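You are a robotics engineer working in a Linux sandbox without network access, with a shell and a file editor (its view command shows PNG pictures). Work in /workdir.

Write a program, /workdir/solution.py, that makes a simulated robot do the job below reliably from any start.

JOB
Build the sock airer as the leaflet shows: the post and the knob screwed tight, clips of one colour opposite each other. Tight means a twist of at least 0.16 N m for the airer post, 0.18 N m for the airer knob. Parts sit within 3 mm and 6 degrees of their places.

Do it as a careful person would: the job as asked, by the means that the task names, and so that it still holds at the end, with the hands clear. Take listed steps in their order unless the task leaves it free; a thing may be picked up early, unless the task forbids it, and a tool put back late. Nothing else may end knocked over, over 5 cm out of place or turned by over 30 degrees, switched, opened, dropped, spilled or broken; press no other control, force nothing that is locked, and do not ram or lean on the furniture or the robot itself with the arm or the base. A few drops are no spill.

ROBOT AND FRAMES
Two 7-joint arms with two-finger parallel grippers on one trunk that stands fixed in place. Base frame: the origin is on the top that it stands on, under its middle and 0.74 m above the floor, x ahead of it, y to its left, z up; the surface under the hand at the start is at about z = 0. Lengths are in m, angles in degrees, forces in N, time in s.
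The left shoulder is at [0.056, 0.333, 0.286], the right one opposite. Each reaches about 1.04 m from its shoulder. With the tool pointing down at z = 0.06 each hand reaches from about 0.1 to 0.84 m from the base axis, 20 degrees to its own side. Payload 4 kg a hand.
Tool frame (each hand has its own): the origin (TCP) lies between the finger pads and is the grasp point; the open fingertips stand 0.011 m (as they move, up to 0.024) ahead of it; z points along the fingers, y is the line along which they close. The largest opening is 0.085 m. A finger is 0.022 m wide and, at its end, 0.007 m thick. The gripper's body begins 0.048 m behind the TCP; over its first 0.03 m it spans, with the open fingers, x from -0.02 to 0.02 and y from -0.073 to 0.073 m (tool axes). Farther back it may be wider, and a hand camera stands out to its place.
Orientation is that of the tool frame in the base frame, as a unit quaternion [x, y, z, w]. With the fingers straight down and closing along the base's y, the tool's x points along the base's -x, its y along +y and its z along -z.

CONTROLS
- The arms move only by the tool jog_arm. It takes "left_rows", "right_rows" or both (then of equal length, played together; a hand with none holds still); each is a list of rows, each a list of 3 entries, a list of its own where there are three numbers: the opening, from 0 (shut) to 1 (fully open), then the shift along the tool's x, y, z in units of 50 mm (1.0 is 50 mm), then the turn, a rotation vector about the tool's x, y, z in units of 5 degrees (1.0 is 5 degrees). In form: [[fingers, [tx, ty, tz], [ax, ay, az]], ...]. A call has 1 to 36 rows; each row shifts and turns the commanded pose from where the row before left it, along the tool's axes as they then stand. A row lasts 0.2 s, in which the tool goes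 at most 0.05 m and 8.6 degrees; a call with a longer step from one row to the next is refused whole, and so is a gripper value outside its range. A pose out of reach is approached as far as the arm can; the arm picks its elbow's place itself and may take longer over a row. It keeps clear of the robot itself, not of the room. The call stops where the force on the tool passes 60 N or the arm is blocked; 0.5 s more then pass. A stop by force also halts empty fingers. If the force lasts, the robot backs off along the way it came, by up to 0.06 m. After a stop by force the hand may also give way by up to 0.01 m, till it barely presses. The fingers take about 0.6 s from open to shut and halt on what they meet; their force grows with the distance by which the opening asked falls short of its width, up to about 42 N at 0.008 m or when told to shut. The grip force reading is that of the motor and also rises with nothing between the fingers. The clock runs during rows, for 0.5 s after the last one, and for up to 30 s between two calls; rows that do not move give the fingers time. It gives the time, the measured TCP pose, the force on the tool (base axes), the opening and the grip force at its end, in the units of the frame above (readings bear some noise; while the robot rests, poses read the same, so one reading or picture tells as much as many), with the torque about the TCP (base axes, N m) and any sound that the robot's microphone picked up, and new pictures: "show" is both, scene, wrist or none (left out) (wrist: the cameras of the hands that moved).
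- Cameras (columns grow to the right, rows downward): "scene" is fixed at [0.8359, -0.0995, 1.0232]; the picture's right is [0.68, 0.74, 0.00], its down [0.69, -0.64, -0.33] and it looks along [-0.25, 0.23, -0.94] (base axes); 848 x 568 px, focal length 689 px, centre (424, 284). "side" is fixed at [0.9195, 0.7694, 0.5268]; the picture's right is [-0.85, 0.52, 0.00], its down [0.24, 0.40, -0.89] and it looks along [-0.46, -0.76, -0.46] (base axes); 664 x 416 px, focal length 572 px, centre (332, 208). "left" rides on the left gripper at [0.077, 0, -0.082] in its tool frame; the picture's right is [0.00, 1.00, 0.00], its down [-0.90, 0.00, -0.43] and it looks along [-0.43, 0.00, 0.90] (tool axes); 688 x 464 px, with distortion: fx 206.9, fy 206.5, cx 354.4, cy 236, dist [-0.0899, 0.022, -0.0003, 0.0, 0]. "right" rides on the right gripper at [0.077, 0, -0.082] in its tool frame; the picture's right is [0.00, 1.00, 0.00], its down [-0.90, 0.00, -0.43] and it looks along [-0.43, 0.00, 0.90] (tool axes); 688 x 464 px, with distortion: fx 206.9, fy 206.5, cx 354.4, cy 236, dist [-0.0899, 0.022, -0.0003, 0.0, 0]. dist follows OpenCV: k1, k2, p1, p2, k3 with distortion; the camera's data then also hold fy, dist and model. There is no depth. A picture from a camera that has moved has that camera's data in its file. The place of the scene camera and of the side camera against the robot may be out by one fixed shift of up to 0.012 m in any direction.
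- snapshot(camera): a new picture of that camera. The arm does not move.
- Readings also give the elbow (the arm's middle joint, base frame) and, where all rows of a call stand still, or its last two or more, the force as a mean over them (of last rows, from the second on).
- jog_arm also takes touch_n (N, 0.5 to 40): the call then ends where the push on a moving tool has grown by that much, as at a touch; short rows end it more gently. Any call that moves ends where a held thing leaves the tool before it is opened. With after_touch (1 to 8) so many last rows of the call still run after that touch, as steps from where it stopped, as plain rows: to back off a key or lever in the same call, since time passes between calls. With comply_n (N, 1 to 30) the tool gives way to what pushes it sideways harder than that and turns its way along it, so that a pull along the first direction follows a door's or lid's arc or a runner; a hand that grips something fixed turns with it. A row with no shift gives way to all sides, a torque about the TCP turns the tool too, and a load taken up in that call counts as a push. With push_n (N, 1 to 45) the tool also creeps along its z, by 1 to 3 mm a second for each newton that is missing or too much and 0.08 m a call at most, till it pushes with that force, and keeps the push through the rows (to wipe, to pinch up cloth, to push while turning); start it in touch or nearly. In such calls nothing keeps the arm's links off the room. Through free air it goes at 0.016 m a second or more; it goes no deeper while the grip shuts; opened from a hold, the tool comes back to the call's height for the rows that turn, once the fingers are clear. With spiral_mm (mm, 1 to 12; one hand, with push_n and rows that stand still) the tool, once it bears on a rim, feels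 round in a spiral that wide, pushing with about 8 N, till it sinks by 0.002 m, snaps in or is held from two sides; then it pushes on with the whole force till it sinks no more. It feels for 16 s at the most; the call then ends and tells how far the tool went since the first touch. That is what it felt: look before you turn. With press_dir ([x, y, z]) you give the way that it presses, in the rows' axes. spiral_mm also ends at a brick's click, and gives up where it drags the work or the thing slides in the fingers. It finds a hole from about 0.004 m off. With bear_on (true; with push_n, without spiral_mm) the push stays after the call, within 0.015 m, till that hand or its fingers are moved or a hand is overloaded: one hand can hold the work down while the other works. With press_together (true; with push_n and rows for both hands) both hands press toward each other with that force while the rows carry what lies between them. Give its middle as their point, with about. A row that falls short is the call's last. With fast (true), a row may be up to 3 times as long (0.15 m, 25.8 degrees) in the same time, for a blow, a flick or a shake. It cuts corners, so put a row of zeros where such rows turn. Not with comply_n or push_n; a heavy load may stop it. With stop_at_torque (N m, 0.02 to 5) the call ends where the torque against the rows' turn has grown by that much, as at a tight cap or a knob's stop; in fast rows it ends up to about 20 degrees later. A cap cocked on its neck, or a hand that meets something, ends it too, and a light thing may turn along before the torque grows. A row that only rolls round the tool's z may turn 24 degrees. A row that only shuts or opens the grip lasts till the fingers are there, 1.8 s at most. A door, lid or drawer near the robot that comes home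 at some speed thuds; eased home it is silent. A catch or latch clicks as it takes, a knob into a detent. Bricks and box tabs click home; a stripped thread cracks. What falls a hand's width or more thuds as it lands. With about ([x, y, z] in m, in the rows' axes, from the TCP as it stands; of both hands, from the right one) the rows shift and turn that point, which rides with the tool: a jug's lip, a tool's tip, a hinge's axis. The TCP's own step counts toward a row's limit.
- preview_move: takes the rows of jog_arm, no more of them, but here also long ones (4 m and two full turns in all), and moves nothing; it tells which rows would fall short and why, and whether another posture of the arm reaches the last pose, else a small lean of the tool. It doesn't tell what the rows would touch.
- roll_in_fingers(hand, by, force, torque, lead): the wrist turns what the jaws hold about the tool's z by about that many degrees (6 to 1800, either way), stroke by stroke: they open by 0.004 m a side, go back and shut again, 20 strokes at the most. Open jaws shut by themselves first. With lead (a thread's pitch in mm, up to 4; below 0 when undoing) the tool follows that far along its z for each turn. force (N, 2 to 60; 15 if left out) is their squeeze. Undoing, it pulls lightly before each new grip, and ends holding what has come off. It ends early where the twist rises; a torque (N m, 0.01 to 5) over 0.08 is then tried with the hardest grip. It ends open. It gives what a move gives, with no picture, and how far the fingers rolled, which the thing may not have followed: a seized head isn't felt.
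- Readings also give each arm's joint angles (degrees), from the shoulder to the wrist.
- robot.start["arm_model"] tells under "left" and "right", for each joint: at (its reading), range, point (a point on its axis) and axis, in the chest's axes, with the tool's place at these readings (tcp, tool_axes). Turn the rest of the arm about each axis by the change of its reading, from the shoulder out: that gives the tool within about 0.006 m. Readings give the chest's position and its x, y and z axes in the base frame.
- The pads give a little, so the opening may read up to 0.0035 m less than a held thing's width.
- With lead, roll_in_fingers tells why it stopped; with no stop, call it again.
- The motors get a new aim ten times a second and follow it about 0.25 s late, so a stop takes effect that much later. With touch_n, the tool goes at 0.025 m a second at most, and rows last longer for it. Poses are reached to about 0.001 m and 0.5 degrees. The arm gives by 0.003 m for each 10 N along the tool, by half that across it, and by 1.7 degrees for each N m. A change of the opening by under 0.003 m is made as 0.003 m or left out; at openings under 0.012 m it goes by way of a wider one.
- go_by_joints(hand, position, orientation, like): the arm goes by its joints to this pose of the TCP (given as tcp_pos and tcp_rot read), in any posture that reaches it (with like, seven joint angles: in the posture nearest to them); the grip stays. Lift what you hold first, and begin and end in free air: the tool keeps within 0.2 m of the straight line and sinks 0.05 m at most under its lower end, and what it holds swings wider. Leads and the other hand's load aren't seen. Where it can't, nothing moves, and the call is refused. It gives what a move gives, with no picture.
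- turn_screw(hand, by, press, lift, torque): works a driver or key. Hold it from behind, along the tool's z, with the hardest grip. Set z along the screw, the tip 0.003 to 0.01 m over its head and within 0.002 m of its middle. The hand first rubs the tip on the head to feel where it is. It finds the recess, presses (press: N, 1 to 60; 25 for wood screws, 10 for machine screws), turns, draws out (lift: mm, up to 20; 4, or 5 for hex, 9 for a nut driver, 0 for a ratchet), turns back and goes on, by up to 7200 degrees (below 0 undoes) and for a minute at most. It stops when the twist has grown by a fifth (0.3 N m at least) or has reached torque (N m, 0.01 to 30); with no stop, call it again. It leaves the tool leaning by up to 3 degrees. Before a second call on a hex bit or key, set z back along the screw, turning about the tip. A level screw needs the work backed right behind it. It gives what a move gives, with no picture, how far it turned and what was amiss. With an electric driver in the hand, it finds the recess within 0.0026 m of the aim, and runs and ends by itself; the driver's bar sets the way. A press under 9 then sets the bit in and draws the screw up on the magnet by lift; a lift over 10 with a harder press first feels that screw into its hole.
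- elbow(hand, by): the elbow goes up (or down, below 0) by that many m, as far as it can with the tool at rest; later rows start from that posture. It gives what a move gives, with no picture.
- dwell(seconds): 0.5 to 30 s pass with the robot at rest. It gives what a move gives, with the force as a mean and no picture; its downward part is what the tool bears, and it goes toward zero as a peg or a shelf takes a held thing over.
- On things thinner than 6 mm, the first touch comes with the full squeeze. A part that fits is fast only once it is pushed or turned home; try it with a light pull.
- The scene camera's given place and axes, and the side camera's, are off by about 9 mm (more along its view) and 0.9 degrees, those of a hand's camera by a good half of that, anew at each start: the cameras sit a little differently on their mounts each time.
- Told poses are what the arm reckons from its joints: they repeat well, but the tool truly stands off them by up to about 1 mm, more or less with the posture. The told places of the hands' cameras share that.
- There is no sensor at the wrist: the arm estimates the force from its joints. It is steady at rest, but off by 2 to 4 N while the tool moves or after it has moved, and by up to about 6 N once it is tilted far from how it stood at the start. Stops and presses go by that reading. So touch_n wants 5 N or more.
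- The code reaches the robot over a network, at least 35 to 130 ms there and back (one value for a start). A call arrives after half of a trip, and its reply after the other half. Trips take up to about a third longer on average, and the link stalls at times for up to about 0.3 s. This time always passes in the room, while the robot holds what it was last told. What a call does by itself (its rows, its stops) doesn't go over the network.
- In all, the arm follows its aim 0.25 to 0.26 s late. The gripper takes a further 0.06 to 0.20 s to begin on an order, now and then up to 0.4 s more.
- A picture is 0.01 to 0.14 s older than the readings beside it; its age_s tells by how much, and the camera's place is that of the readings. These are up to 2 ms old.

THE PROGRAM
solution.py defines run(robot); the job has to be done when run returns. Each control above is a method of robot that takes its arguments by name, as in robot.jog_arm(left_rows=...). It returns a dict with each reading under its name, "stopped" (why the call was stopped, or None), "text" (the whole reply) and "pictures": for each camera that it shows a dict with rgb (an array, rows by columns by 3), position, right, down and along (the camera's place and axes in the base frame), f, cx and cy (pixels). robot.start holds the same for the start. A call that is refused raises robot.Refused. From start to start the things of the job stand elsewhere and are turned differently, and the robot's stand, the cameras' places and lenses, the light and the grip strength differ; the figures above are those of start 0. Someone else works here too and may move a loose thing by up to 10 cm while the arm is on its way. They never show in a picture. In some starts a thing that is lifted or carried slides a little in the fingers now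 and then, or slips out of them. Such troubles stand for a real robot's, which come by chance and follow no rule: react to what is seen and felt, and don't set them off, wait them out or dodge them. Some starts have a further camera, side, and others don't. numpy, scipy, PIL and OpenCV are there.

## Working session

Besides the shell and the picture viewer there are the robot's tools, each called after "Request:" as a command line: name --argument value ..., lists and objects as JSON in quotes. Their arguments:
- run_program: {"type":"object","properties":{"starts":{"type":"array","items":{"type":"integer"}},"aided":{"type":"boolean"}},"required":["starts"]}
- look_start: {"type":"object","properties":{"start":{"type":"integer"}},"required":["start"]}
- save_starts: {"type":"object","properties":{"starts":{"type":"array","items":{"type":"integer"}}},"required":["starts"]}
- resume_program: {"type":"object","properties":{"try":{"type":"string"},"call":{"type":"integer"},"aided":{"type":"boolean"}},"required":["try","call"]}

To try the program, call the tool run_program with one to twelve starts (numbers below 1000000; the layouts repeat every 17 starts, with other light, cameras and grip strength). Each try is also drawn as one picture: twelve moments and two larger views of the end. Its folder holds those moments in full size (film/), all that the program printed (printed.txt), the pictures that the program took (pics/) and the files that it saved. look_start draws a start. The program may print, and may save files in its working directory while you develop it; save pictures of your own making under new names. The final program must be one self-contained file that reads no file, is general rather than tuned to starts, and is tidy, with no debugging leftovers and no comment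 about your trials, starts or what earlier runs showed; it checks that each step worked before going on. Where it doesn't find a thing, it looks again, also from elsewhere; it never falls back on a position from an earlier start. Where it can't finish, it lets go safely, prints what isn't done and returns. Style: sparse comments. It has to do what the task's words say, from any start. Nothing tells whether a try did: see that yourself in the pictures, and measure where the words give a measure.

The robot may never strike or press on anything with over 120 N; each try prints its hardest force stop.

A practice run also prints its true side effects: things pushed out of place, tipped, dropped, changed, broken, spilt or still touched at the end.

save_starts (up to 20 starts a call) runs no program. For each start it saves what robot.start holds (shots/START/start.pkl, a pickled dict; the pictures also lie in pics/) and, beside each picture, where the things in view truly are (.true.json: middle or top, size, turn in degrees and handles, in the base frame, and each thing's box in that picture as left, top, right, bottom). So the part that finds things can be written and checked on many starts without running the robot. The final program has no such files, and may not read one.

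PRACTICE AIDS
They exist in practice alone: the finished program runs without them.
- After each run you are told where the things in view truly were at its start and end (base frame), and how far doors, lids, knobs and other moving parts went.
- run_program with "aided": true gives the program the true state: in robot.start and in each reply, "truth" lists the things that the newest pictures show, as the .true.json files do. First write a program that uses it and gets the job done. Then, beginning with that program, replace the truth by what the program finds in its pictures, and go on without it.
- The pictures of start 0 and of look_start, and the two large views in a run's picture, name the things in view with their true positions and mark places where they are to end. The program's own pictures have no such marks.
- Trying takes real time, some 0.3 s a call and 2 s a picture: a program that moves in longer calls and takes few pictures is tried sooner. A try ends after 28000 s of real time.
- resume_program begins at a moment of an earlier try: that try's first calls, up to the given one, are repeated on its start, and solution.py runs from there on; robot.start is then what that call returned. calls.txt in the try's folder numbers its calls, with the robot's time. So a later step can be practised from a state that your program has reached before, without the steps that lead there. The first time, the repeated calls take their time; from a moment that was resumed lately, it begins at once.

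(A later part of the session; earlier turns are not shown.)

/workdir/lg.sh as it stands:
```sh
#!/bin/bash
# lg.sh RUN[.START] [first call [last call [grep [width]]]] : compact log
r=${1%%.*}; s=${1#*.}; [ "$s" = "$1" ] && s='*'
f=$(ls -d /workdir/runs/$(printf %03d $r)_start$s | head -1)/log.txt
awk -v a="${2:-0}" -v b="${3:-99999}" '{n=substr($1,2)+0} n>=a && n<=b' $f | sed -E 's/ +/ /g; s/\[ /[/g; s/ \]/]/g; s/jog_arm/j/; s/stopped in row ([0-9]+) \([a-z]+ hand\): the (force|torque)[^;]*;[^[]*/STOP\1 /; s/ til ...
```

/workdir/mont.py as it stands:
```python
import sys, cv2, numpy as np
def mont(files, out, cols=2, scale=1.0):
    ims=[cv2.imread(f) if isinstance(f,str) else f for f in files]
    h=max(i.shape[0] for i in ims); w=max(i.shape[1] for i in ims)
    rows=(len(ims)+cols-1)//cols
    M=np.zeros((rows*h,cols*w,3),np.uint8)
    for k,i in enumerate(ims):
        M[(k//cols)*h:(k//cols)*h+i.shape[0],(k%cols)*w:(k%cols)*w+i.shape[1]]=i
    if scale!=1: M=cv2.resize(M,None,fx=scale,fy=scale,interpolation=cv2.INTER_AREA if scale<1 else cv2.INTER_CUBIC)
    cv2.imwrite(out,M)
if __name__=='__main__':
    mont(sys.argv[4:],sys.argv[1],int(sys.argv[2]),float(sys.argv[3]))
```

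```bash
cd /workdir; ./lg.sh 35.26 30 110 'fit|NOTE|STEP' 200 | head -50; python3 dv.py 35.26 12 13 14 15 -12 -13 -14 -15
```

```text
[30 t37 p8] fit HUB [8] 1.00 [492.83 -275.87 8.75] hd 18.65 d [3.76 -3.11 4.75 0. 0. 0.01]
[30 t37 p8] fit HUB [3, 4, 5, 6, 7, 8] 1.00 [490.94 -274.89 4.02] hd 17.96 d [-0. -0.14 0.02 0. 0. -0.68] mount [2.42 -3.11 5.18 -0.46 -0.28 0.63]
[30 t37 p8] STEP 1 setting the post on the foot
[34 t42 p9] fit FOOT [9] 0.73 [497. -6.93 -0.43] hd 0.00 d [2.69 0.39 -0.43 0. 0. 0.]
[34 t42 p9] fit FOOT [9] 0.73 [497. -6.93 -0.44] hd 0.00 d [2.69 0.39 -0.44 0. 0. 0.]
[34 t42 p9] fit FOOT [9] 0.73 [497. -6.93 -0.44] hd 0.00 d [2.69 0.39 -0.44 0. 0. 0.]
[34 t42 p9] fit FOOT [9] 0.73 [497. -6.93 -0.44] hd 0.00 d [-0.84 0.39 -0.44 0. 0. 0.]
[38 t47 p10] fit POST [10] 0.72 [569.33 -362.32 15.65] tilt 87.56 hd 163.13 d [-0.49 1.23 2.16 -1.4 0.56 0.07]
[38 t47 p10] fit POST [10] 0.42 [483.92 -336.91 15.06] tilt 86.99 hd -16.16 d [-0.28 -4.13 -5.3 -2.27 -0.01 0.12]
[38 t47 p10] fit POST [10] 0.21 [516.57 -347.82 3.91] hd 0.00 d [-12.41 -2.5 -0.09 0. 0. 0.]
[42 t52 p11] fit POST [11] 0.77 [568.81 -363.2 16.77] tilt 88.64 hd 161.57 d [-1.11 1. 0.29 1.21 1.08 -0.05]
[48 t60 p12] fit POST [12] 0.65 [569.27 -363.14 16.98] tilt 88.64 hd 161.57 d [-0.22 -0.2 -0.42 -0. -0. 0.]
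[58 t81 p13] fit POST [13] 0.53 [607.47 -92.13 106.79] tilt 0.84 hd 109.88 d [0.75 -0.92 0.03 -0.54 -0.32 0.]
[58 t81 p13] fit POST [13] 0.65 [606.64 -90.46 101.11] tilt 0.81 hd 109.91 d [2.59 -0.69 -5.65 0.26 -0.67 0.03]
[58 t81 p13] fit POST [13] 0.70 [607.21 -91.48 105.3] tilt 1.07 hd 109.91 d [1.45 -0.89 -1.46 0.3 -0.92 0.04]
[58 t81 p13] fit FOOT [13] 0.91 [495.79 -7.55 -0.19] hd 0.00 d [-1.21 -0.62 -0.19 0. 0. 0.]
[62 t86 p14] fit POST [14] 0.71 [467.19 -146.16 106.64] tilt 0.29 hd 110.10 d [0.17 -0.04 0.2 0.12 -0.25 -0.]
[62 t86 p14] fit POST [14] 0.81 [467.76 -147.35 111.12] tilt 0.63 hd 110.10 d [-1.14 -0.16 4.68 0.13 -0.6 0.]
[62 t86 p14] fit POST [14] 0.81 [467.76 -147.35 111.12] tilt 0.63 hd 110.10 d [-1.14 -0.16 4.68 0.13 -0.6 0.]
[62 t86 p14] fit FOOT [14] 0.88 [495.99 -8.09 -0.28] hd 0.00 d [0.2 -0.54 -0.28 0. 0. 0.]
[67 t93 p15] fit POST [15] 0.81 [496.26 -8.08 47.4] tilt 0.19 hd 110.26 d [0.02 0.03 0.16 0.03 -0.09 -0.]
[67 t93 p15] fit POST [15] 0.81 [496.26 -8.07 47.52] tilt 0.15 hd 110.26 d [0.03 0.03 0.29 0.03 -0.18 0.]
[67 t93 p15] fit POST [15] 0.81 [496.26 -8.07 47.52] tilt 0.15 hd 110.26 d [0.03 0.03 0.29 0.03 -0.18 0.]
[67 t93 p15] fit FOOT [13, 14, 15] 0.82 [496.01 -7.78 -0.22] hd 0.00 d [0.02 0.31 -0.22 0. 0. 0.]
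[67 t93 p15] NOTE off [-0.37 -0.13 0.4 -0.14 0.13 0.23]
[72 t104 p16] fit POST [16] 0.78 [496.27 -7.15 32.11] tilt 0.41 hd 109.72 d [-0.48 -0.2 0.15 -0.12 0.3 0.]
[72 t104 p16] fit POST [16] 0.78 [496.28 -7.17 32.12] tilt 0.42 hd 109.72 d [-0.5 -0.2 0.16 -0.12 0.31 0.]
[72 t104 p16] fit POST [16] 0.78 [496.28 -7.17 32.12] tilt 0.42 hd 109.72 d [-0.5 -0.2 0.16 -0.12 0.31 0.]
[72 t104 p16] NOTE depth -0.81 [0.24 1.2] 0.41
[85 t130 p17] fit FOOT [17] 1.00 [496.84 -7.73 -0.32] hd 0.00 d [0.83 0.05 -0.32 0. 0. 0.]
[85 t130 p17] fit POST [17] 0.81 [497.88 -7.87 32.82] tilt 0.73 hd -0.01 d [1.04 -0.14 -0.18 -0.35 -0.64 -0.02]
[85 t130 p17] NOTE sits -0.18 0.73 0.81
[85 t130 p17] STEP 2 screwing the post down
[89 t134 p18] fit FOOT [18] 1.00 [496.69 -7.27 -0.37] hd 0.00 d [-0.15 0.46 -0.37 0. 0. 0.]
[98 t232 p18] STEP 3 tightening the post
[102 t239 p19] fit FOOT [19] 1.00 [496.66 -7.57 -0.38] hd 0.00 d [-0.04 -0.3 -0.38 0. 0. 0.]
[109 t258 p19] NOTE twist 44.68 0.49 0.08 False
```

View /workdir/view/a.png

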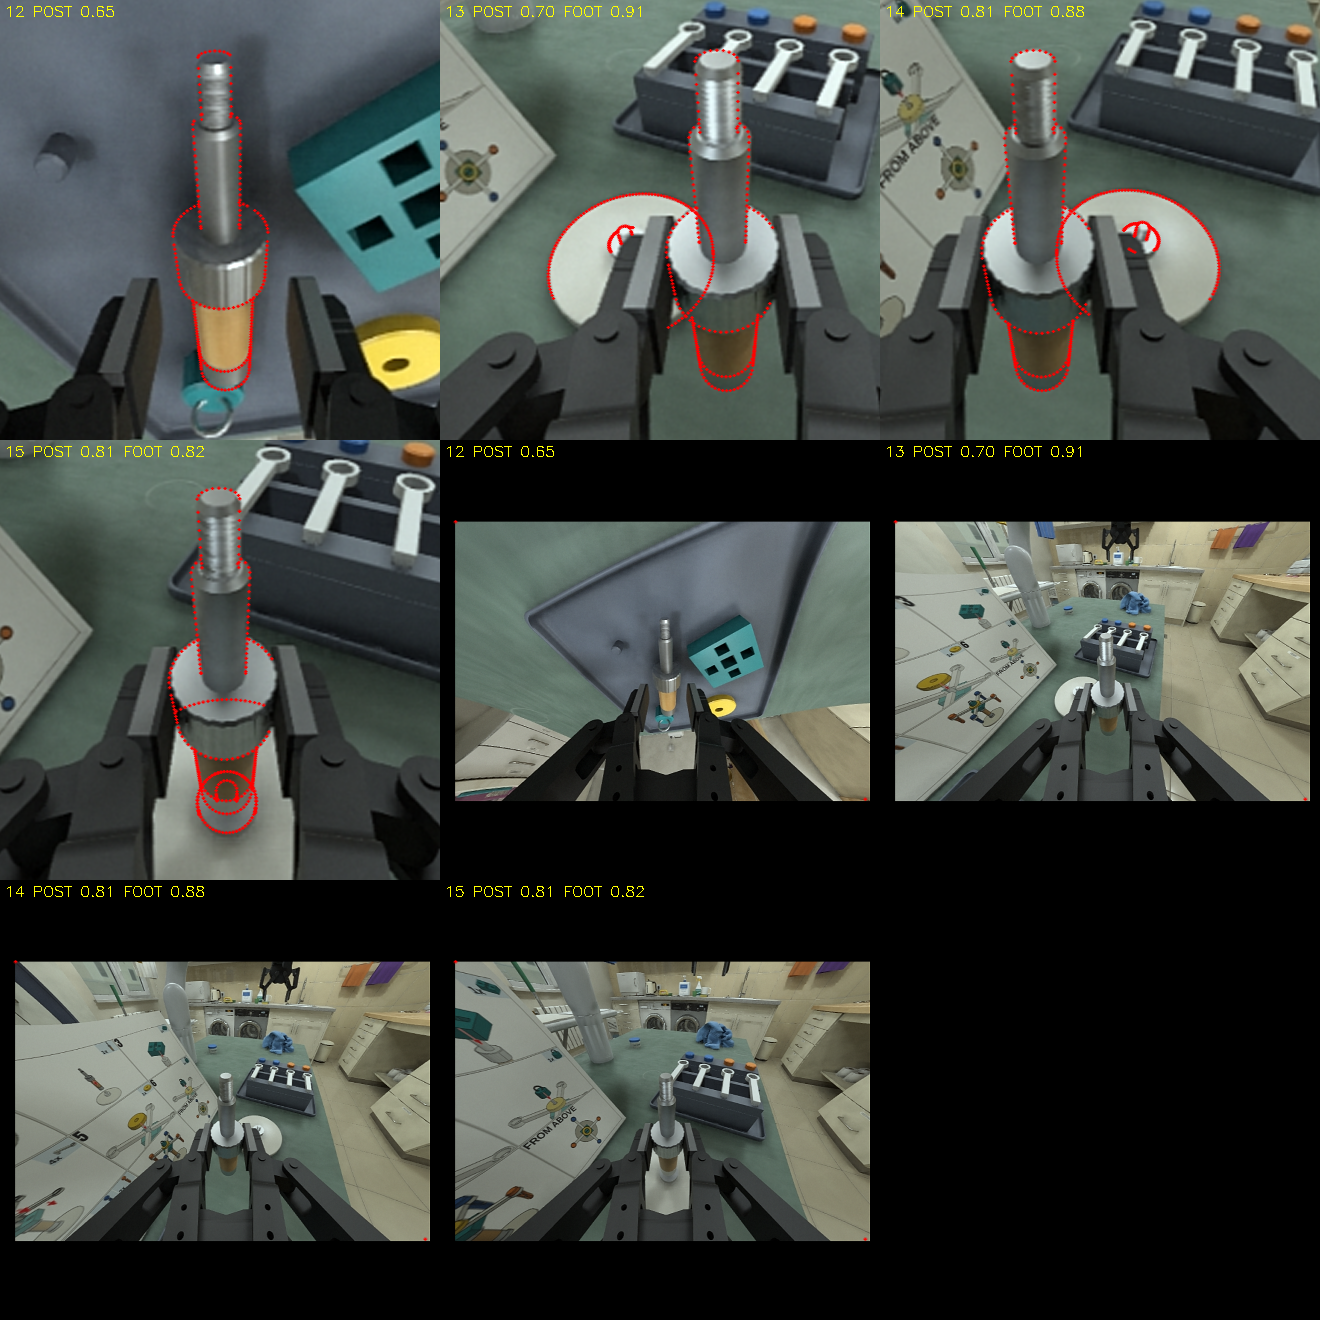

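```bash
cd /workdir; grep -c "NOTE spiral" runs/03[2-5]*/log.txt | grep -v ":0"; for r in 33.29 35.28; do echo == $r; ./lg.sh $r 55 112 'NOTE|STEP|spiral|touch_n' 260 | head -22; done
```

```text
runs/032_start25/log.txt:1
runs/033_start22/log.txt:1
runs/033_start24/log.txt:5
runs/033_start29/log.txt:1
runs/033_start37/log.txt:5
runs/033_start45/log.txt:5
runs/034_start35/log.txt:2
runs/035_start28/log.txt:3
== 33.29
[57 t84 p12] j r 11 {'touch_n': 6} [485.5 52.8 129.1] F [1.8, -2.0, -0.5] Tz 0.20 w 29.60 q [16 61 8 87 102 -85 -31] 
[59 t86 p13] NOTE off [1.36 0.92 -0.45 -0.02 -0.58 0.11]
[60 t87 p13] j r 2 {'touch_n': 6} [486.3 53.2 129.2] F [1.3, -2.4, -1.3] Tz 0.12 w 29.60 q [16 61 8 86 102 -85 -31] 
[62 t88 p14] NOTE off [3.87 -0.42 -0.91 -0.06 -0.12 0.09]
[63 t90 p14] j r 4 {'touch_n': 6} [488.2 49.7 131.3] F [2.3, -1.5, -0.8] Tz 0.24 w 29.60 q [16 60 9 86 103 -85 -32] 
[65 t92 p15] NOTE off [-0.56 0.19 -0. -0.07 0.39 0.07]
[66 t94 p15] j r 9 {'touch_n': 6} [488. 49.2 129.] F [2.8, -1.4, -0.5] Tz 0.40 w 29.60 q [16 61 8 86 103 -85 -31] 
[67 t99 p15] j r 18 {'touch_n': 6} [487.8 49.1 123.8] F [3.0, -2.1, 3.9] Tz 0.37 w 29.60 q [16 62 8 86 102 -85 -31] 
[68 t100 p15] j r 9 {'touch_n': 6} [487.8 48.8 123.7] F [2.6, -1.7, 0.9] Tz 0.38 w 29.60 q [16 62 8 86 102 -85 -31] STOP5 
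[70 t102 p16] NOTE depth 7.80 [0.39 -0.03] 0.20
[71 t119 p16] j r 5 {'push_n': 8, 'spiral_mm': 2.5} [490.9 48. 122.7] F [0.0, -2.8, 4.5] Tz 0.40 w 29.60 q [15 63 7 84 104 -85 -32] 
[71 t119 p16] NOTE spiral None
[73 t120 p17] NOTE depth 6.45 [3.7 -1.14] 1.77
[75 t123 p17] NOTE TROUBLE the part does not go in
[91 t157 p18] j r 11 {'touch_n': 6} [484. 55.3 132.2] F [2.7, -1.3, 0.2] Tz 0.28 w 29.20 q [-4 64 -28 86 -53 61 137] 
[93 t158 p19] NOTE off [1.44 0.36 -0.29 -0.06 -0.11 0.17]
[94 t159 p19] j r 2 {'touch_n': 6} [485.2 53.6 132.9] F [1.5, -1.2, -0.9] Tz 0.14 w 29.20 q [-4 64 -28 86 -53 61 137] 
[96 t161 p20] NOTE off [-0.45 0.24 0.22 -0.03 -0.09 0.17]
[97 t164 p20] j r 10 {'touch_n': 6} [485. 53.5 130.4] F [2.5, -1.5, -0.7] Tz 0.26 w 29.20 q [-4 64 -28 86 -53 60 137] 
[98 t168 p20] j r 18 {'touch_n': 6} [485.3 53.3 125.2] F [1.2, 0.0, 2.9] Tz 0.22 w 29.20 q [-4 65 -28 86 -53 60 138] 
[99 t171 p20] j r 9 {'touch_n': 6} [485.7 54.6 117.5] F [1.8, -1.3, 1.2] Tz 0.16 w 29.20 q [-4 66 -28 86 -53 60 138] STOP9 
[101 t172 p21] NOTE depth -1.23 [0.58 0.18] 0.16
== 35.28
[64 t92 p14] j r 11 {'touch_n': 6} [518.9 -48.2 131.7] F [1.6, -1.9, 2.2] Tz 0.01 w 29.10 q [4 63 6 81 112 -91 -32] 
[66 t94 p15] NOTE off [-0.97 -0.14 0.2 -0.11 0.16 -0.12]
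[67 t97 p15] j r 10 {'touch_n': 6} [518.1 -47. 129.6] F [1.1, -1.5, 2.2] Tz -0.05 w 29.10 q [4 63 6 81 112 -91 -32] 
[68 t101 p15] j r 18 {'touch_n': 6} [518.7 -48.3 125.8] F [2.9, -1.0, 2.4] Tz 0.07 w 29.10 q [4 64 6 81 112 -91 -32] STOP18 
[70 t102 p16] NOTE depth 8.25 [0.36 0.41] 0.27
[71 t120 p16] j r 5 {'push_n': 8, 'spiral_mm': 2.5} [517.2 -50. 125.6] F [7.1, -2.8, 10.3] Tz -0.08 w 29.10 q [3 63 5 83 111 -89 -30] 
[71 t120 p16] NOTE spiral None
[73 t121 p17] NOTE depth 8.78 [-1.74 -1.45] 2.22
[75 t123 p17] NOTE TROUBLE the part does not go in
[90 t144 p19] j r 11 {'touch_n': 6} [519.4 -48.8 130.9] F [2.1, -1.9, 3.0] Tz 0.07 w 29.10 q [0 64 0 80 114 -89 -33] 
[92 t145 p20] NOTE off [-0.93 -0.39 0.42 0.11 0.06 -0.28]
[93 t148 p20] j r 11 {'touch_n': 6} [519.5 -48.4 128.6] F [0.8, -2.0, 1.2] Tz -0.17 w 29.10 q [0 65 0 80 114 -89 -33] 
[94 t152 p20] j r 18 {'touch_n': 6} [519.3 -48.5 124.7] F [2.2, -1.3, 4.4] Tz 0.06 w 29.10 q [0 65 0 80 114 -89 -33] STOP15 
[96 t153 p21] NOTE depth 8.12 [0.61 -0.27] 0.14
[97 t165 p21] j r 5 {'push_n': 8, 'spiral_mm': 2.5} [516.6 -43.8 114.7] F [2.1, -1.8, 3.0] Tz -0.09 w 29.10 q [1 67 0 77 116 -90 -33] stopped in row 5 (right hand): it sank and bears again, or is held from two sides; the commanded pose is now the measured one
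[97 t165 p21] NOTE spiral stopped in row 5 (right hand): it sank and bears again, or is held from two sides; the commanded pose is now the measured one
[99 t166 p22] NOTE depth -0.60 [-2.4 4.79] 0.99
[112 t191 p23] NOTE sits -0.56 0.67 0.83
[112 t191 p23] STEP 2 screwing the post down
```

```bash
cd /workdir; for d in runs/034_start* runs/035_start*; do r=$(echo $d | sed -E 's/runs\/0([0-9]+)_start/\1./'); echo "== $r"; awk '/STEP 12/{f=1} /STEP 14/{f=0} f' $d/log.txt | grep -E "roll_in|skews" | sed -E 's/ +/ /g; s/\{[^}]*\}//; s/ q \[[^]]*\].*//' | cut -c1-150; done
```

```text
== 34.22
[406 t750 p78] roll_in_fingers r 0  [516.7 7.7 183.2] F [-0.8, -1.3, -1.8] Tz -0.04 w 44.90
[407 t777 p78] roll_in_fingers r 0  [516.3 8.1 183.1] F [-0.3, 0.5, -1.2] Tz 0.03 w 44.90
[413 t783 p79] NOTE skews [ 0.09 0.45 0.11 -0.1 ] [516.94 7.9 ] 5.78
== 34.24
[396 t736 p78] roll_in_fingers r 0  [486.3 14.6 183.7] F [0.5, 0.2, 0.2] Tz -0.01 w 44.80
[397 t763 p78] roll_in_fingers r 0  [485.8 14. 183.1] F [0.6, 1.1, 0.3] Tz 0.07 w 44.80
[403 t769 p79] NOTE skews [-0.09 -0.36 0.13 0.32] [485.95 14.19] 12.05
== 34.26
[406 t738 p78] roll_in_fingers r 0  [497.5 -7. 184.1] F [-0.3, -0.7, -1.1] Tz 0.16 w 44.70
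[407 t765 p78] roll_in_fingers r 0  [497.1 -7.3 183.6] F [-0.1, -1.7, -1.0] Tz 0.01 w 44.70
[413 t771 p79] NOTE skews [ 1.18 1.38 -0.59 -2.77] [496.78 -7.08] 10.38
[424 t786 p80] NOTE skews [ 1.2 1.41 -0.57 -2.74] [496.9 -7.18] 12.01
[435 t801 p81] NOTE skews [ 1.25 1.46 -0.54 -2.67] [496.85 -7.15] 13.42
[446 t815 p82] NOTE skews [ 1.33 1.5 -0.43 -2.56] [497.02 -7.23] 14.60
== 34.28
== 34.31
[405 t765 p78] roll_in_fingers r 0  [ 474.5 -120.2 184.6] F [0.6, -1.3, -0.2] Tz -0.15 w 44.80
[406 t791 p78] roll_in_fingers r 0  [ 474.3 -120.1 184.3] F [1.6, -1.1, 0.0] Tz -0.32 w 44.40
[412 t797 p79] NOTE skews [-0. -0.31 0.12 -0.14] [ 474.67 -120.06] 2.09
== 34.34
[475 t813 p100] roll_in_fingers r 0  [487.2 72.2 185.8] F [-0.7, 0.5, -0.8] Tz -0.28 w 44.80
[476 t839 p100] roll_in_fingers r 0  [486.4 71.9 185.4] F [-0.8, 0.7, -0.3] Tz -0.39 w 44.40
[482 t845 p101] NOTE skews [-0.04 -0.31 0.54 -1.83] [485.92 71.91] 14.09
[499 t870 p103] NOTE skews [-0.15 -0.39 0.55 -1.82] [486.74 71.23] 15.82
== 34.35
[418 t822 p80] roll_in_fingers r 0  [462.3 -36.9 183.8] F [0.1, -1.6, 0.7] Tz 0.01 w 44.80
[419 t848 p80] roll_in_fingers r 0  [462.1 -36.5 183.4] F [-1.3, 1.2, 1.0] Tz -0.14 w 44.80
[425 t854 p81] NOTE skews [ 0.82 0.09 -5.8 -1.81] [462.91 -36.69] 5.27
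[444 t883 p82] NOTE skews [ 0.67 0.2 -3.82 -2.7 ] [463. -36.62] 8.47
[463 t913 p83] NOTE skews [ 0.65 0.12 -2.9 -2.44] [462.76 -36.57] 10.66
[482 t943 p84] NOTE skews [ 0.66 0.16 -1.38 -1.15] [462.94 -36.67] 11.68
== 34.36
== 34.37
[398 t746 p77] roll_in_fingers r 0  [470.6 -14.5 184.9] F [1.2, -1.4, -1.0] Tz -0.09 w 44.70
[399 t772 p77] roll_in_fingers r 0  [470.3 -14.3 184.9] F [1.2, -1.5, -0.5] Tz 0.01 w 44.70
[405 t778 p78] NOTE skews [-0.03 -0.21 -0.05 -0.17] [471.29 -13.88] 4.38
== 34.38
[391 t724 p75] roll_in_fingers r 0  [526.9 12.8 184.7] F [1.1, 2.7, 1.4] Tz -0.12 w 44.50
[392 t750 p75] roll_in_fingers r 0  [526.8 12.9 184.2] F [0.5, 0.8, 1.5] Tz 0.02 w 44.50
[398 t756 p76] NOTE skews [ 0.34 -0.08 -0.14 -0.09] [526.55 12.28] 10.15
== 34.41
[387 t740 p76] roll_in_fingers r 0  [488.2 15.4 183.9] F [0.2, 0.8, -1.0] Tz 0.11 w 45.10
[388 t767 p76] roll_in_fingers r 0  [488.1 14.9 184.1] F [-0.3, -1.0, -1.2] Tz 0.03 w 45.10
[394 t773 p77] NOTE skews [ 0.18 -0.26 0.23 -0.17] [488.68 15.88] 13.46
== 34.45
[408 t746 p78] roll_in_fingers r 0  [507.7 -30.9 185.6] F [-0.6, -1.2, 1.5] Tz -0.10 w 44.90
[409 t772 p78] roll_in_fingers r 0  [507.6 -31.1 185.2] F [1.0, -0.9, -0.1] Tz -0.21 w 44.90
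[415 t778 p79] NOTE skews [-1.76 -0.03 -0.26 -0.34] [509.21 -30.79] 10.18
[426 t794 p80] NOTE skews [-0.79 -0.08 -0.46 -0.55] [509.21 -30.84] 10.41
== 35.22
[408 t761 p79] roll_in_fingers r 0  [517.3 7.6 184.4] F [-0.1, -1.2, -2.0] Tz -0.07 w 44.40
[409 t788 p79] roll_in_fingers r 0  [517.5 7.1 184. ] F [-0.6, -0.1, -0.3] Tz -0.02 w 43.50
[505 t911 p94] NOTE skews [-0.26 1.86 -1.9 -3.29] [517.22 7.51] -0.55
== 35.24
[401 t728 p80] roll_in_fingers r 0  [488. 14.1 184.9] F [0.7, 1.0, 1.1] Tz 0.00 w 44.80
[402 t755 p80] roll_in_fingers r 0  [488.2 13.6 184.5] F [0.0, 0.7, -0.4] Tz 0.04 w 44.80
[498 t879 p95] NOTE skews [-0.2 -0.65 -0.45 -0.67] [487.32 14.18] 9.65
== 35.26
[405 t752 p78] roll_in_fingers r 0  [497.3 -7.3 183.4] F [1.5, -0.9, -0.9] Tz -0.08 w 44.70
[406 t778 p78] roll_in_fingers r 0  [497.2 -7.1 183.5] F [-0.1, -1.3, -0.8] Tz 0.06 w 44.70
[502 t906 p93] NOTE skews [-0.37 -0.27 -0.43 -0.52] [496.96 -7.2 ] 6.55
== 35.28
[437 t815 p86] roll_in_fingers r 0  [507.3 -30.9 185.5] F [0.0, -0.6, 2.4] Tz -0.23 w 44.80
[438 t842 p86] roll_in_fingers r 0  [507.2 -30.6 185.8] F [0.7, -2.0, 1.7] Tz -0.29 w 44.40
[534 t967 p101] NOTE skews [-1.25 -2.16 -3.13 -0.69] [506.75 -25.84] -2.33
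== 35.31
[420 t789 p82] roll_in_fingers r 0  [ 474.7 -120.9 183.9] F [1.1, -2.0, -0.6] Tz -0.19 w 44.40
[421 t816 p82] roll_in_fingers r 0  [ 474.4 -121.1 182.9] F [1.1, -0.7, -0.4] Tz -0.12 w 44.40
[516 t946 p97] NOTE skews [-0.7 0.85 -0.71 -1.81] [ 474.13 -119.35] -16.74
== 35.34
[430 t782 p84] roll_in_fingers r 0  [486.4 71.7 184.2] F [-1.9, -0.6, -0.2] Tz 0.01 w 44.80
[431 t809 p84] roll_in_fingers r 0  [485.8 71.3 183.4] F [-0.8, 1.0, -0.6] Tz -0.35 w 44.80
[527 t938 p99] NOTE skews [-0.3 -0.58 -0.33 -0.71] [484.45 71.31] 4.79
== 35.35
[411 t782 p82] roll_in_fingers r 0  [462.6 -37.1 184.7] F [-1.3, -0.1, 1.6] Tz -0.05 w 44.80
[412 t808 p82] roll_in_fingers r 0  [462.2 -37. 184.4] F [0.3, -1.0, 0.0] Tz -0.12 w 44.80
[508 t941 p97] NOTE skews [-0.39 -0.34 -0.72 -0.47] [464.78 -35.3 ] -7.04
```

```bash
cd /workdir; cat yaws.py; cat tru.py; grep -h EXP runs/035_start22/log.txt | head -16; cat t_thread.py
```

```text
# yaws.py RUN.START first last : true yaw of the built parts per view
import sys,pickle,glob,numpy as np
r,_,s=sys.argv[1].partition('.'); d=glob.glob(f'/workdir/runs/{int(r):03d}_start{s or "*"}')[0]; last=None
for n in range(int(sys.argv[2]),int(sys.argv[3])+1):
    try: t=pickle.load(open(f'{d}/v{n:03d}.pkl','rb')).get('truth') or []
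    except FileNotFoundError: break
    T={x['name']:x for x in t if 'centre' in x}; hub=T.get('airer hub',{}).get('yaw',0)
    line=' '.join(f"{k.split()[-1]} {T[k]['yaw']:.0f} z{T[k]['centre'][2]*1000:.0f}" for k in('airer foot','airer post','airer hub','lock disc','airer knob') if k in T)+' arms '+str([(round((x['yaw']-hub+45)%90-45),round(x['centre'][2]*1000)) for x in t if x['name']=='airer arm' and 'centre' in x and x['centre'][2]>.1])
    if line!=last: print(n,line)
    last=line
# tru.py RUN.START name-regex [first last]: prints the true place of things in the saved views whenever it changes
import sys,pickle,glob,re,numpy as np
r,_,s=sys.argv[1].partition('.'); d=glob.glob(f'/workdir/runs/{int(r):03d}_start{s or "*"}')[0]; last={}
for f in sorted(glob.glob(d+'/v*.pkl')):
    n=int(f[-7:-4])
    if len(sys.argv)>3 and not int(sys.argv[3])<=n<=int(sys.argv[4]): continue
    t=pickle.load(open(f,'rb')).get('truth') or []
    if isinstance(t,dict): t=t['things']
    for x in t:
        if 'centre' in x and re.search(sys.argv[2],x['name']):
            k=(x['name'],tuple(x['centre']),x.get('yaw'))
            if k not in last: print(n,x['name'],x['centre'],x.get('yaw'),x.get('size'))
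            last[k]=1
[415 t798 p80] EXP before foot 148 post -66 hub -172 disc 130 knob 120 [-3, 0, -1, 2]
[425 t810 p81] EXP step 0 twist 0.15 foot 148 post -66 hub -172 disc 130 knob 117 [-3, 0, -1, 2]
[431 t817 p82] EXP step 1 twist 0.17 foot 148 post -66 hub -172 disc 130 knob 112 [-3, 0, -1, 2]
[437 t824 p83] EXP step 2 twist 0.32 foot 148 post -66 hub -172 disc 130 knob 108 [-3, 0, -1, 2]
[443 t830 p84] EXP step 3 twist 0.30 foot 148 post -66 hub -172 disc 130 knob 103 [-3, 0, -1, 2]
[449 t837 p85] EXP step 4 twist 0.32 foot 148 post -66 hub -172 disc 130 knob 98 [-3, 0, -1, 2]
[455 t843 p86] EXP step 5 twist 0.38 foot 148 post -66 hub -173 disc 129 knob 94 [-3, 1, -1, 2]
[461 t850 p87] EXP step 6 twist 0.37 foot 146 post -69 hub -175 disc 127 knob 89 [-3, 0, -1, 2]
[467 t856 p88] EXP step 7 twist 0.58 foot 145 post -70 hub -176 disc 126 knob 84 [-3, 0, -1, 2]
[473 t863 p89] EXP step 8 twist 0.57 foot 141 post -73 hub -180 disc 122 knob 79 [-3, 0, -1, 2]
[481 t874 p90] EXP press 0 twist 0.62 0.35 False foot 140 post -74 hub 180 disc 121 knob 68 [-4, 0, -2, 2]
[487 t884 p91] EXP press 1 twist 0.61 0.49 False foot 140 post -74 hub 180 disc 121 knob 60 [-4, 0, -2, 2]
[493 t894 p92] EXP press 2 twist 0.73 0.39 False foot 140 post -74 hub 180 disc 120 knob 54 [-4, -1, -2, 1]
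[499 t904 p93] EXP press 3 twist 0.77 0.52 False foot 140 post -74 hub 179 disc 120 knob 51 [-3, 0, -1, 2]
[505 t911 p94] EXP end foot 140 post -74 hub 179 disc 120 knob 51 [-3, 0, -1, 2]
import sys,pickle,glob,re,numpy as np
def wrap(a,p=360): return (a+p/2)%p-p/2
for d in sorted(sum([glob.glob(f'runs/{a}_start*') for a in sys.argv[1:]],[])):
    log=open(d+'/log.txt').read()
    st={m[2]:int(m[1]) for m in re.finditer(r' p(\d+)\] STEP \d+ (.*)',log)}
    def T(n):
        try: t=pickle.load(open(f'{d}/v{n:03d}.pkl','rb')).get('truth') or []
        except FileNotFoundError: return {}
        return {x['name'].split()[-1]:x['yaw'] for x in t if 'centre' in x and 'yaw' in x}
    def rel(n,a,b):
        t=T(n); return t[a]-t[b] if a in t and b in t else np.nan
    out=d[5:]
    if 'setting the hub' in st:
        p0=rel(st['screwing the post down']+1,'post','foot')
        out+=' post past %4.0f %4.0f'%tuple(-wrap(rel(n,'post','foot')-p0,180) for n in(st['tightening the post']+1,st['setting the hub']))
    if 'hanging clip 1' in st:
        n0=st['screwing the knob down']+1; k0=rel(n0,'knob','post'); ns=range(n0+1,st['hanging clip 1']+1)
        out+=' | end post %4.0f knob past '%-wrap(rel(ns[-1],'post','foot')-p0,180)+' '.join('%.0f'%-wrap(rel(n,'knob','post')-k0,180) for n in ns)
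    print(out,' | ',' ; '.join(re.findall(r'NOTE twist (.*)',log)))
```

```bash
cd /workdir; python3 t_thread.py 033 034 | cut -c1-200; awk '/STEP 14/{f=1} /STEP 15/{f=0} f' runs/034_start34/log.txt | grep -vE "fit" | sed -E 's/ +/ /g; s/ q \[[^]]*\]//' | cut -c1-200
```

```text
[499 t870 p103] STEP 14 tightening the knob
[500 t872 p103] jog_arm l 3 [467. 146.2 279.8] F [-0.7, 0.2, -0.9] Tz 0.03 w 35.90 
[501 t875 p103] jog_arm l 11 [449.7 491.3 280.3] F [2.0, -0.9, 0.0] Tz -0.13 w 35.90 
[502 t880 p103] jog_arm r 25 [465.8 -1.2 280.2] F [-1.3, 0.0, 0.0] Tz -0.19 w 44.40 
[503 t881 p103] jog_arm r 2 [465.5 -1.5 242.9] F [-0.9, 0.7, -0.2] Tz 0.06 w 44.40 
[506 t884 p104] jog_arm r 2 [465.6 -1.5 243. ] F [-0.5, 0.4, -0.4] Tz 0.06 w 20.40 
[507 t886 p104] jog_arm r 8 [487.1 74. 243. ] F [0.3, 0.4, -0.9] Tz -0.30 w 20.40 
[508 t887 p104] jog_arm r 2 [486.5 73.1 234. ] F [-0.8, 0.0, -0.8] Tz -0.12 w 20.40 
[509 t890 p104] jog_arm r 10 {'touch_n': 7} [487. 73.6 205.7] F [-0.8, 0.2, -0.5] Tz -0.26 w 20.40 
[510 t891 p104] jog_arm r 2 [486.2 73. 205.5] F [-2.9, -2.1, -1.0] Tz -0.23 w 4.10 
[511 t896 p104] jog_arm r 30 {'stop_at_torque': 0.55} [487. 73.2 205.6] F [-0.7, 0.8, -0.1] Tz 0.29 w 4.40 stopped in row 16 (right hand): the torque grew by the amount asked; the commanded pose is no
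[512 t898 p104] jog_arm r 2 [487. 73.2 205.5] F [-1.0, 0.4, -0.1] Tz -0.01 w 20.70 
[512 t898 p104] NOTE twist 21.80 0.29 -0.01 True
[513 t899 p104] jog_arm r 4 [487.4 72.8 230.9] F [-1.8, 0.5, -1.6] Tz -0.33 w 20.70 
[514 t900 p104] jog_arm r 2 [486.9 73.8 265.7] F [-1.0, -0.3, 1.3] Tz -0.42 w 20.70 Traceback (most recent call last):
  File "/workdir/t_thread.py", line 14, in <module>
    p0=rel(st['screwing the post down']+1,'post','foot')
           ~~^^^^^^^^^^^^^^^^^^^^^^^^^^
KeyError: 'screwing the post down'
```

```bash
cd /workdir; python3 t_thread.py 034 035 | cut -c1-200; grep -h "NOTE twist" runs/033*/log.txt | cut -c1-70 | head -30
```

```text
034_start22 post past  -17   -1 | end post   -0 knob past -3 -3 20 20  |  30.12 0.00 0.01 True ; 24.93 -0.05 -0.07 True
034_start24 post past  -15   -0 | end post   -0 knob past -6 -6 25 25  |  45.26 0.38 -0.04 False ; 45.24 0.47 0.03 False
034_start26 post past  -15   -0 | end post   -1 knob past -3 -3 -4 -4 -4 23 23  |  17.62 0.18 0.14 True ; 44.99 0.62 0.04 False
034_start28  |  
034_start31 post past  -15    1 | end post    2 knob past 3 3 16 16  |  20.08 -0.14 -0.15 True ; 44.85 0.09 -0.30 False
034_start34 post past  -15   -6 | end post   -0 knob past -2 -2 -3 -3 -1 -1  |  9.06 -0.22 -0.09 True ; 21.80 0.29 -0.01 True
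034_start35 post past  -16   -2 | end post   -1 knob past -23 -23 -24 -24 -24 38 38  |  45.21 0.46 0.22 False ; 0.70 0.09 0.20 True ; 45.01 0.12 -0.07 False ; 36.68 0.21 0.05 True
034_start36 post past  -16   -0  |  20.30 0.30 0.29 True
034_start37 post past  -17   -1 | end post   -0 knob past -6 -6 22 22  |  44.67 0.40 0.13 False ; 43.11 0.03 -0.10 True
034_start38 post past  -16   -1 | end post   -0 knob past -4 -4 19 19  |  27.13 0.19 0.19 True ; 44.77 0.54 -0.08 False
034_start41 post past  -18   -1 | end post   -1 knob past -3 -3 16 16  |  24.19 0.20 0.16 True ; 44.89 0.26 -0.05 False
034_start45 post past  -16    1 | end post    1 knob past -3 -3 -3 15 15  |  45.04 0.23 -0.05 False ; 45.36 0.02 -0.25 False
035_start22 post past  -15    1  |  44.90 0.30 -0.04 False
035_start24 post past  -16   -0  |  41.57 0.00 0.12 True
035_start26 post past  -17   -1  |  44.68 0.49 0.08 False
035_start28 post past  -17   -1  |  21.71 -0.34 -0.13 True
035_start31 post past  -13   -0  |  44.86 0.08 -0.20 False
035_start34 post past  -17   -0  |  25.63 -0.10 -0.04 True
035_start35 post past  -15   -0  |  25.26 0.34 0.34 True
[100 t242 p17] NOTE twist 16.17 -0.09 0.03 True
[418 t798 p81] NOTE twist 28.17 0.34 -0.01 True
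[104 t261 p18] NOTE twist 44.87 0.27 0.09 False
[108 t270 p18] NOTE twist 8.32 -0.20 0.07 True
[408 t814 p77] NOTE twist 45.10 0.49 0.08 False
[90 t216 p18] NOTE twist 44.63 0.29 -0.13 False
[100 t242 p17] NOTE twist 16.58 -0.02 0.13 True
[400 t771 p76] NOTE twist 31.65 0.58 0.12 True
[101 t253 p17] NOTE twist 32.08 0.04 0.12 True
[409 t813 p76] NOTE twist 44.66 0.30 0.01 False
[130 t307 p24] NOTE twist 45.41 0.34 0.00 False
[431 t859 p83] NOTE twist 44.89 0.01 -0.06 False
[435 t870 p83] NOTE twist 24.06 0.20 -0.12 True
[108 t248 p20] NOTE twist 21.59 0.08 0.11 True
[412 t798 p80] NOTE twist 33.95 0.40 0.13 True
[120 t260 p21] NOTE twist 17.00 -0.08 0.09 True
[103 t247 p18] NOTE twist 44.97 0.10 -0.18 False
[109 t256 p19] NOTE twist 19.42 -0.01 0.06 True
[432 t832 p82] NOTE twist 44.64 0.17 0.12 False
[436 t841 p82] NOTE twist 9.97 0.10 0.07 True
```

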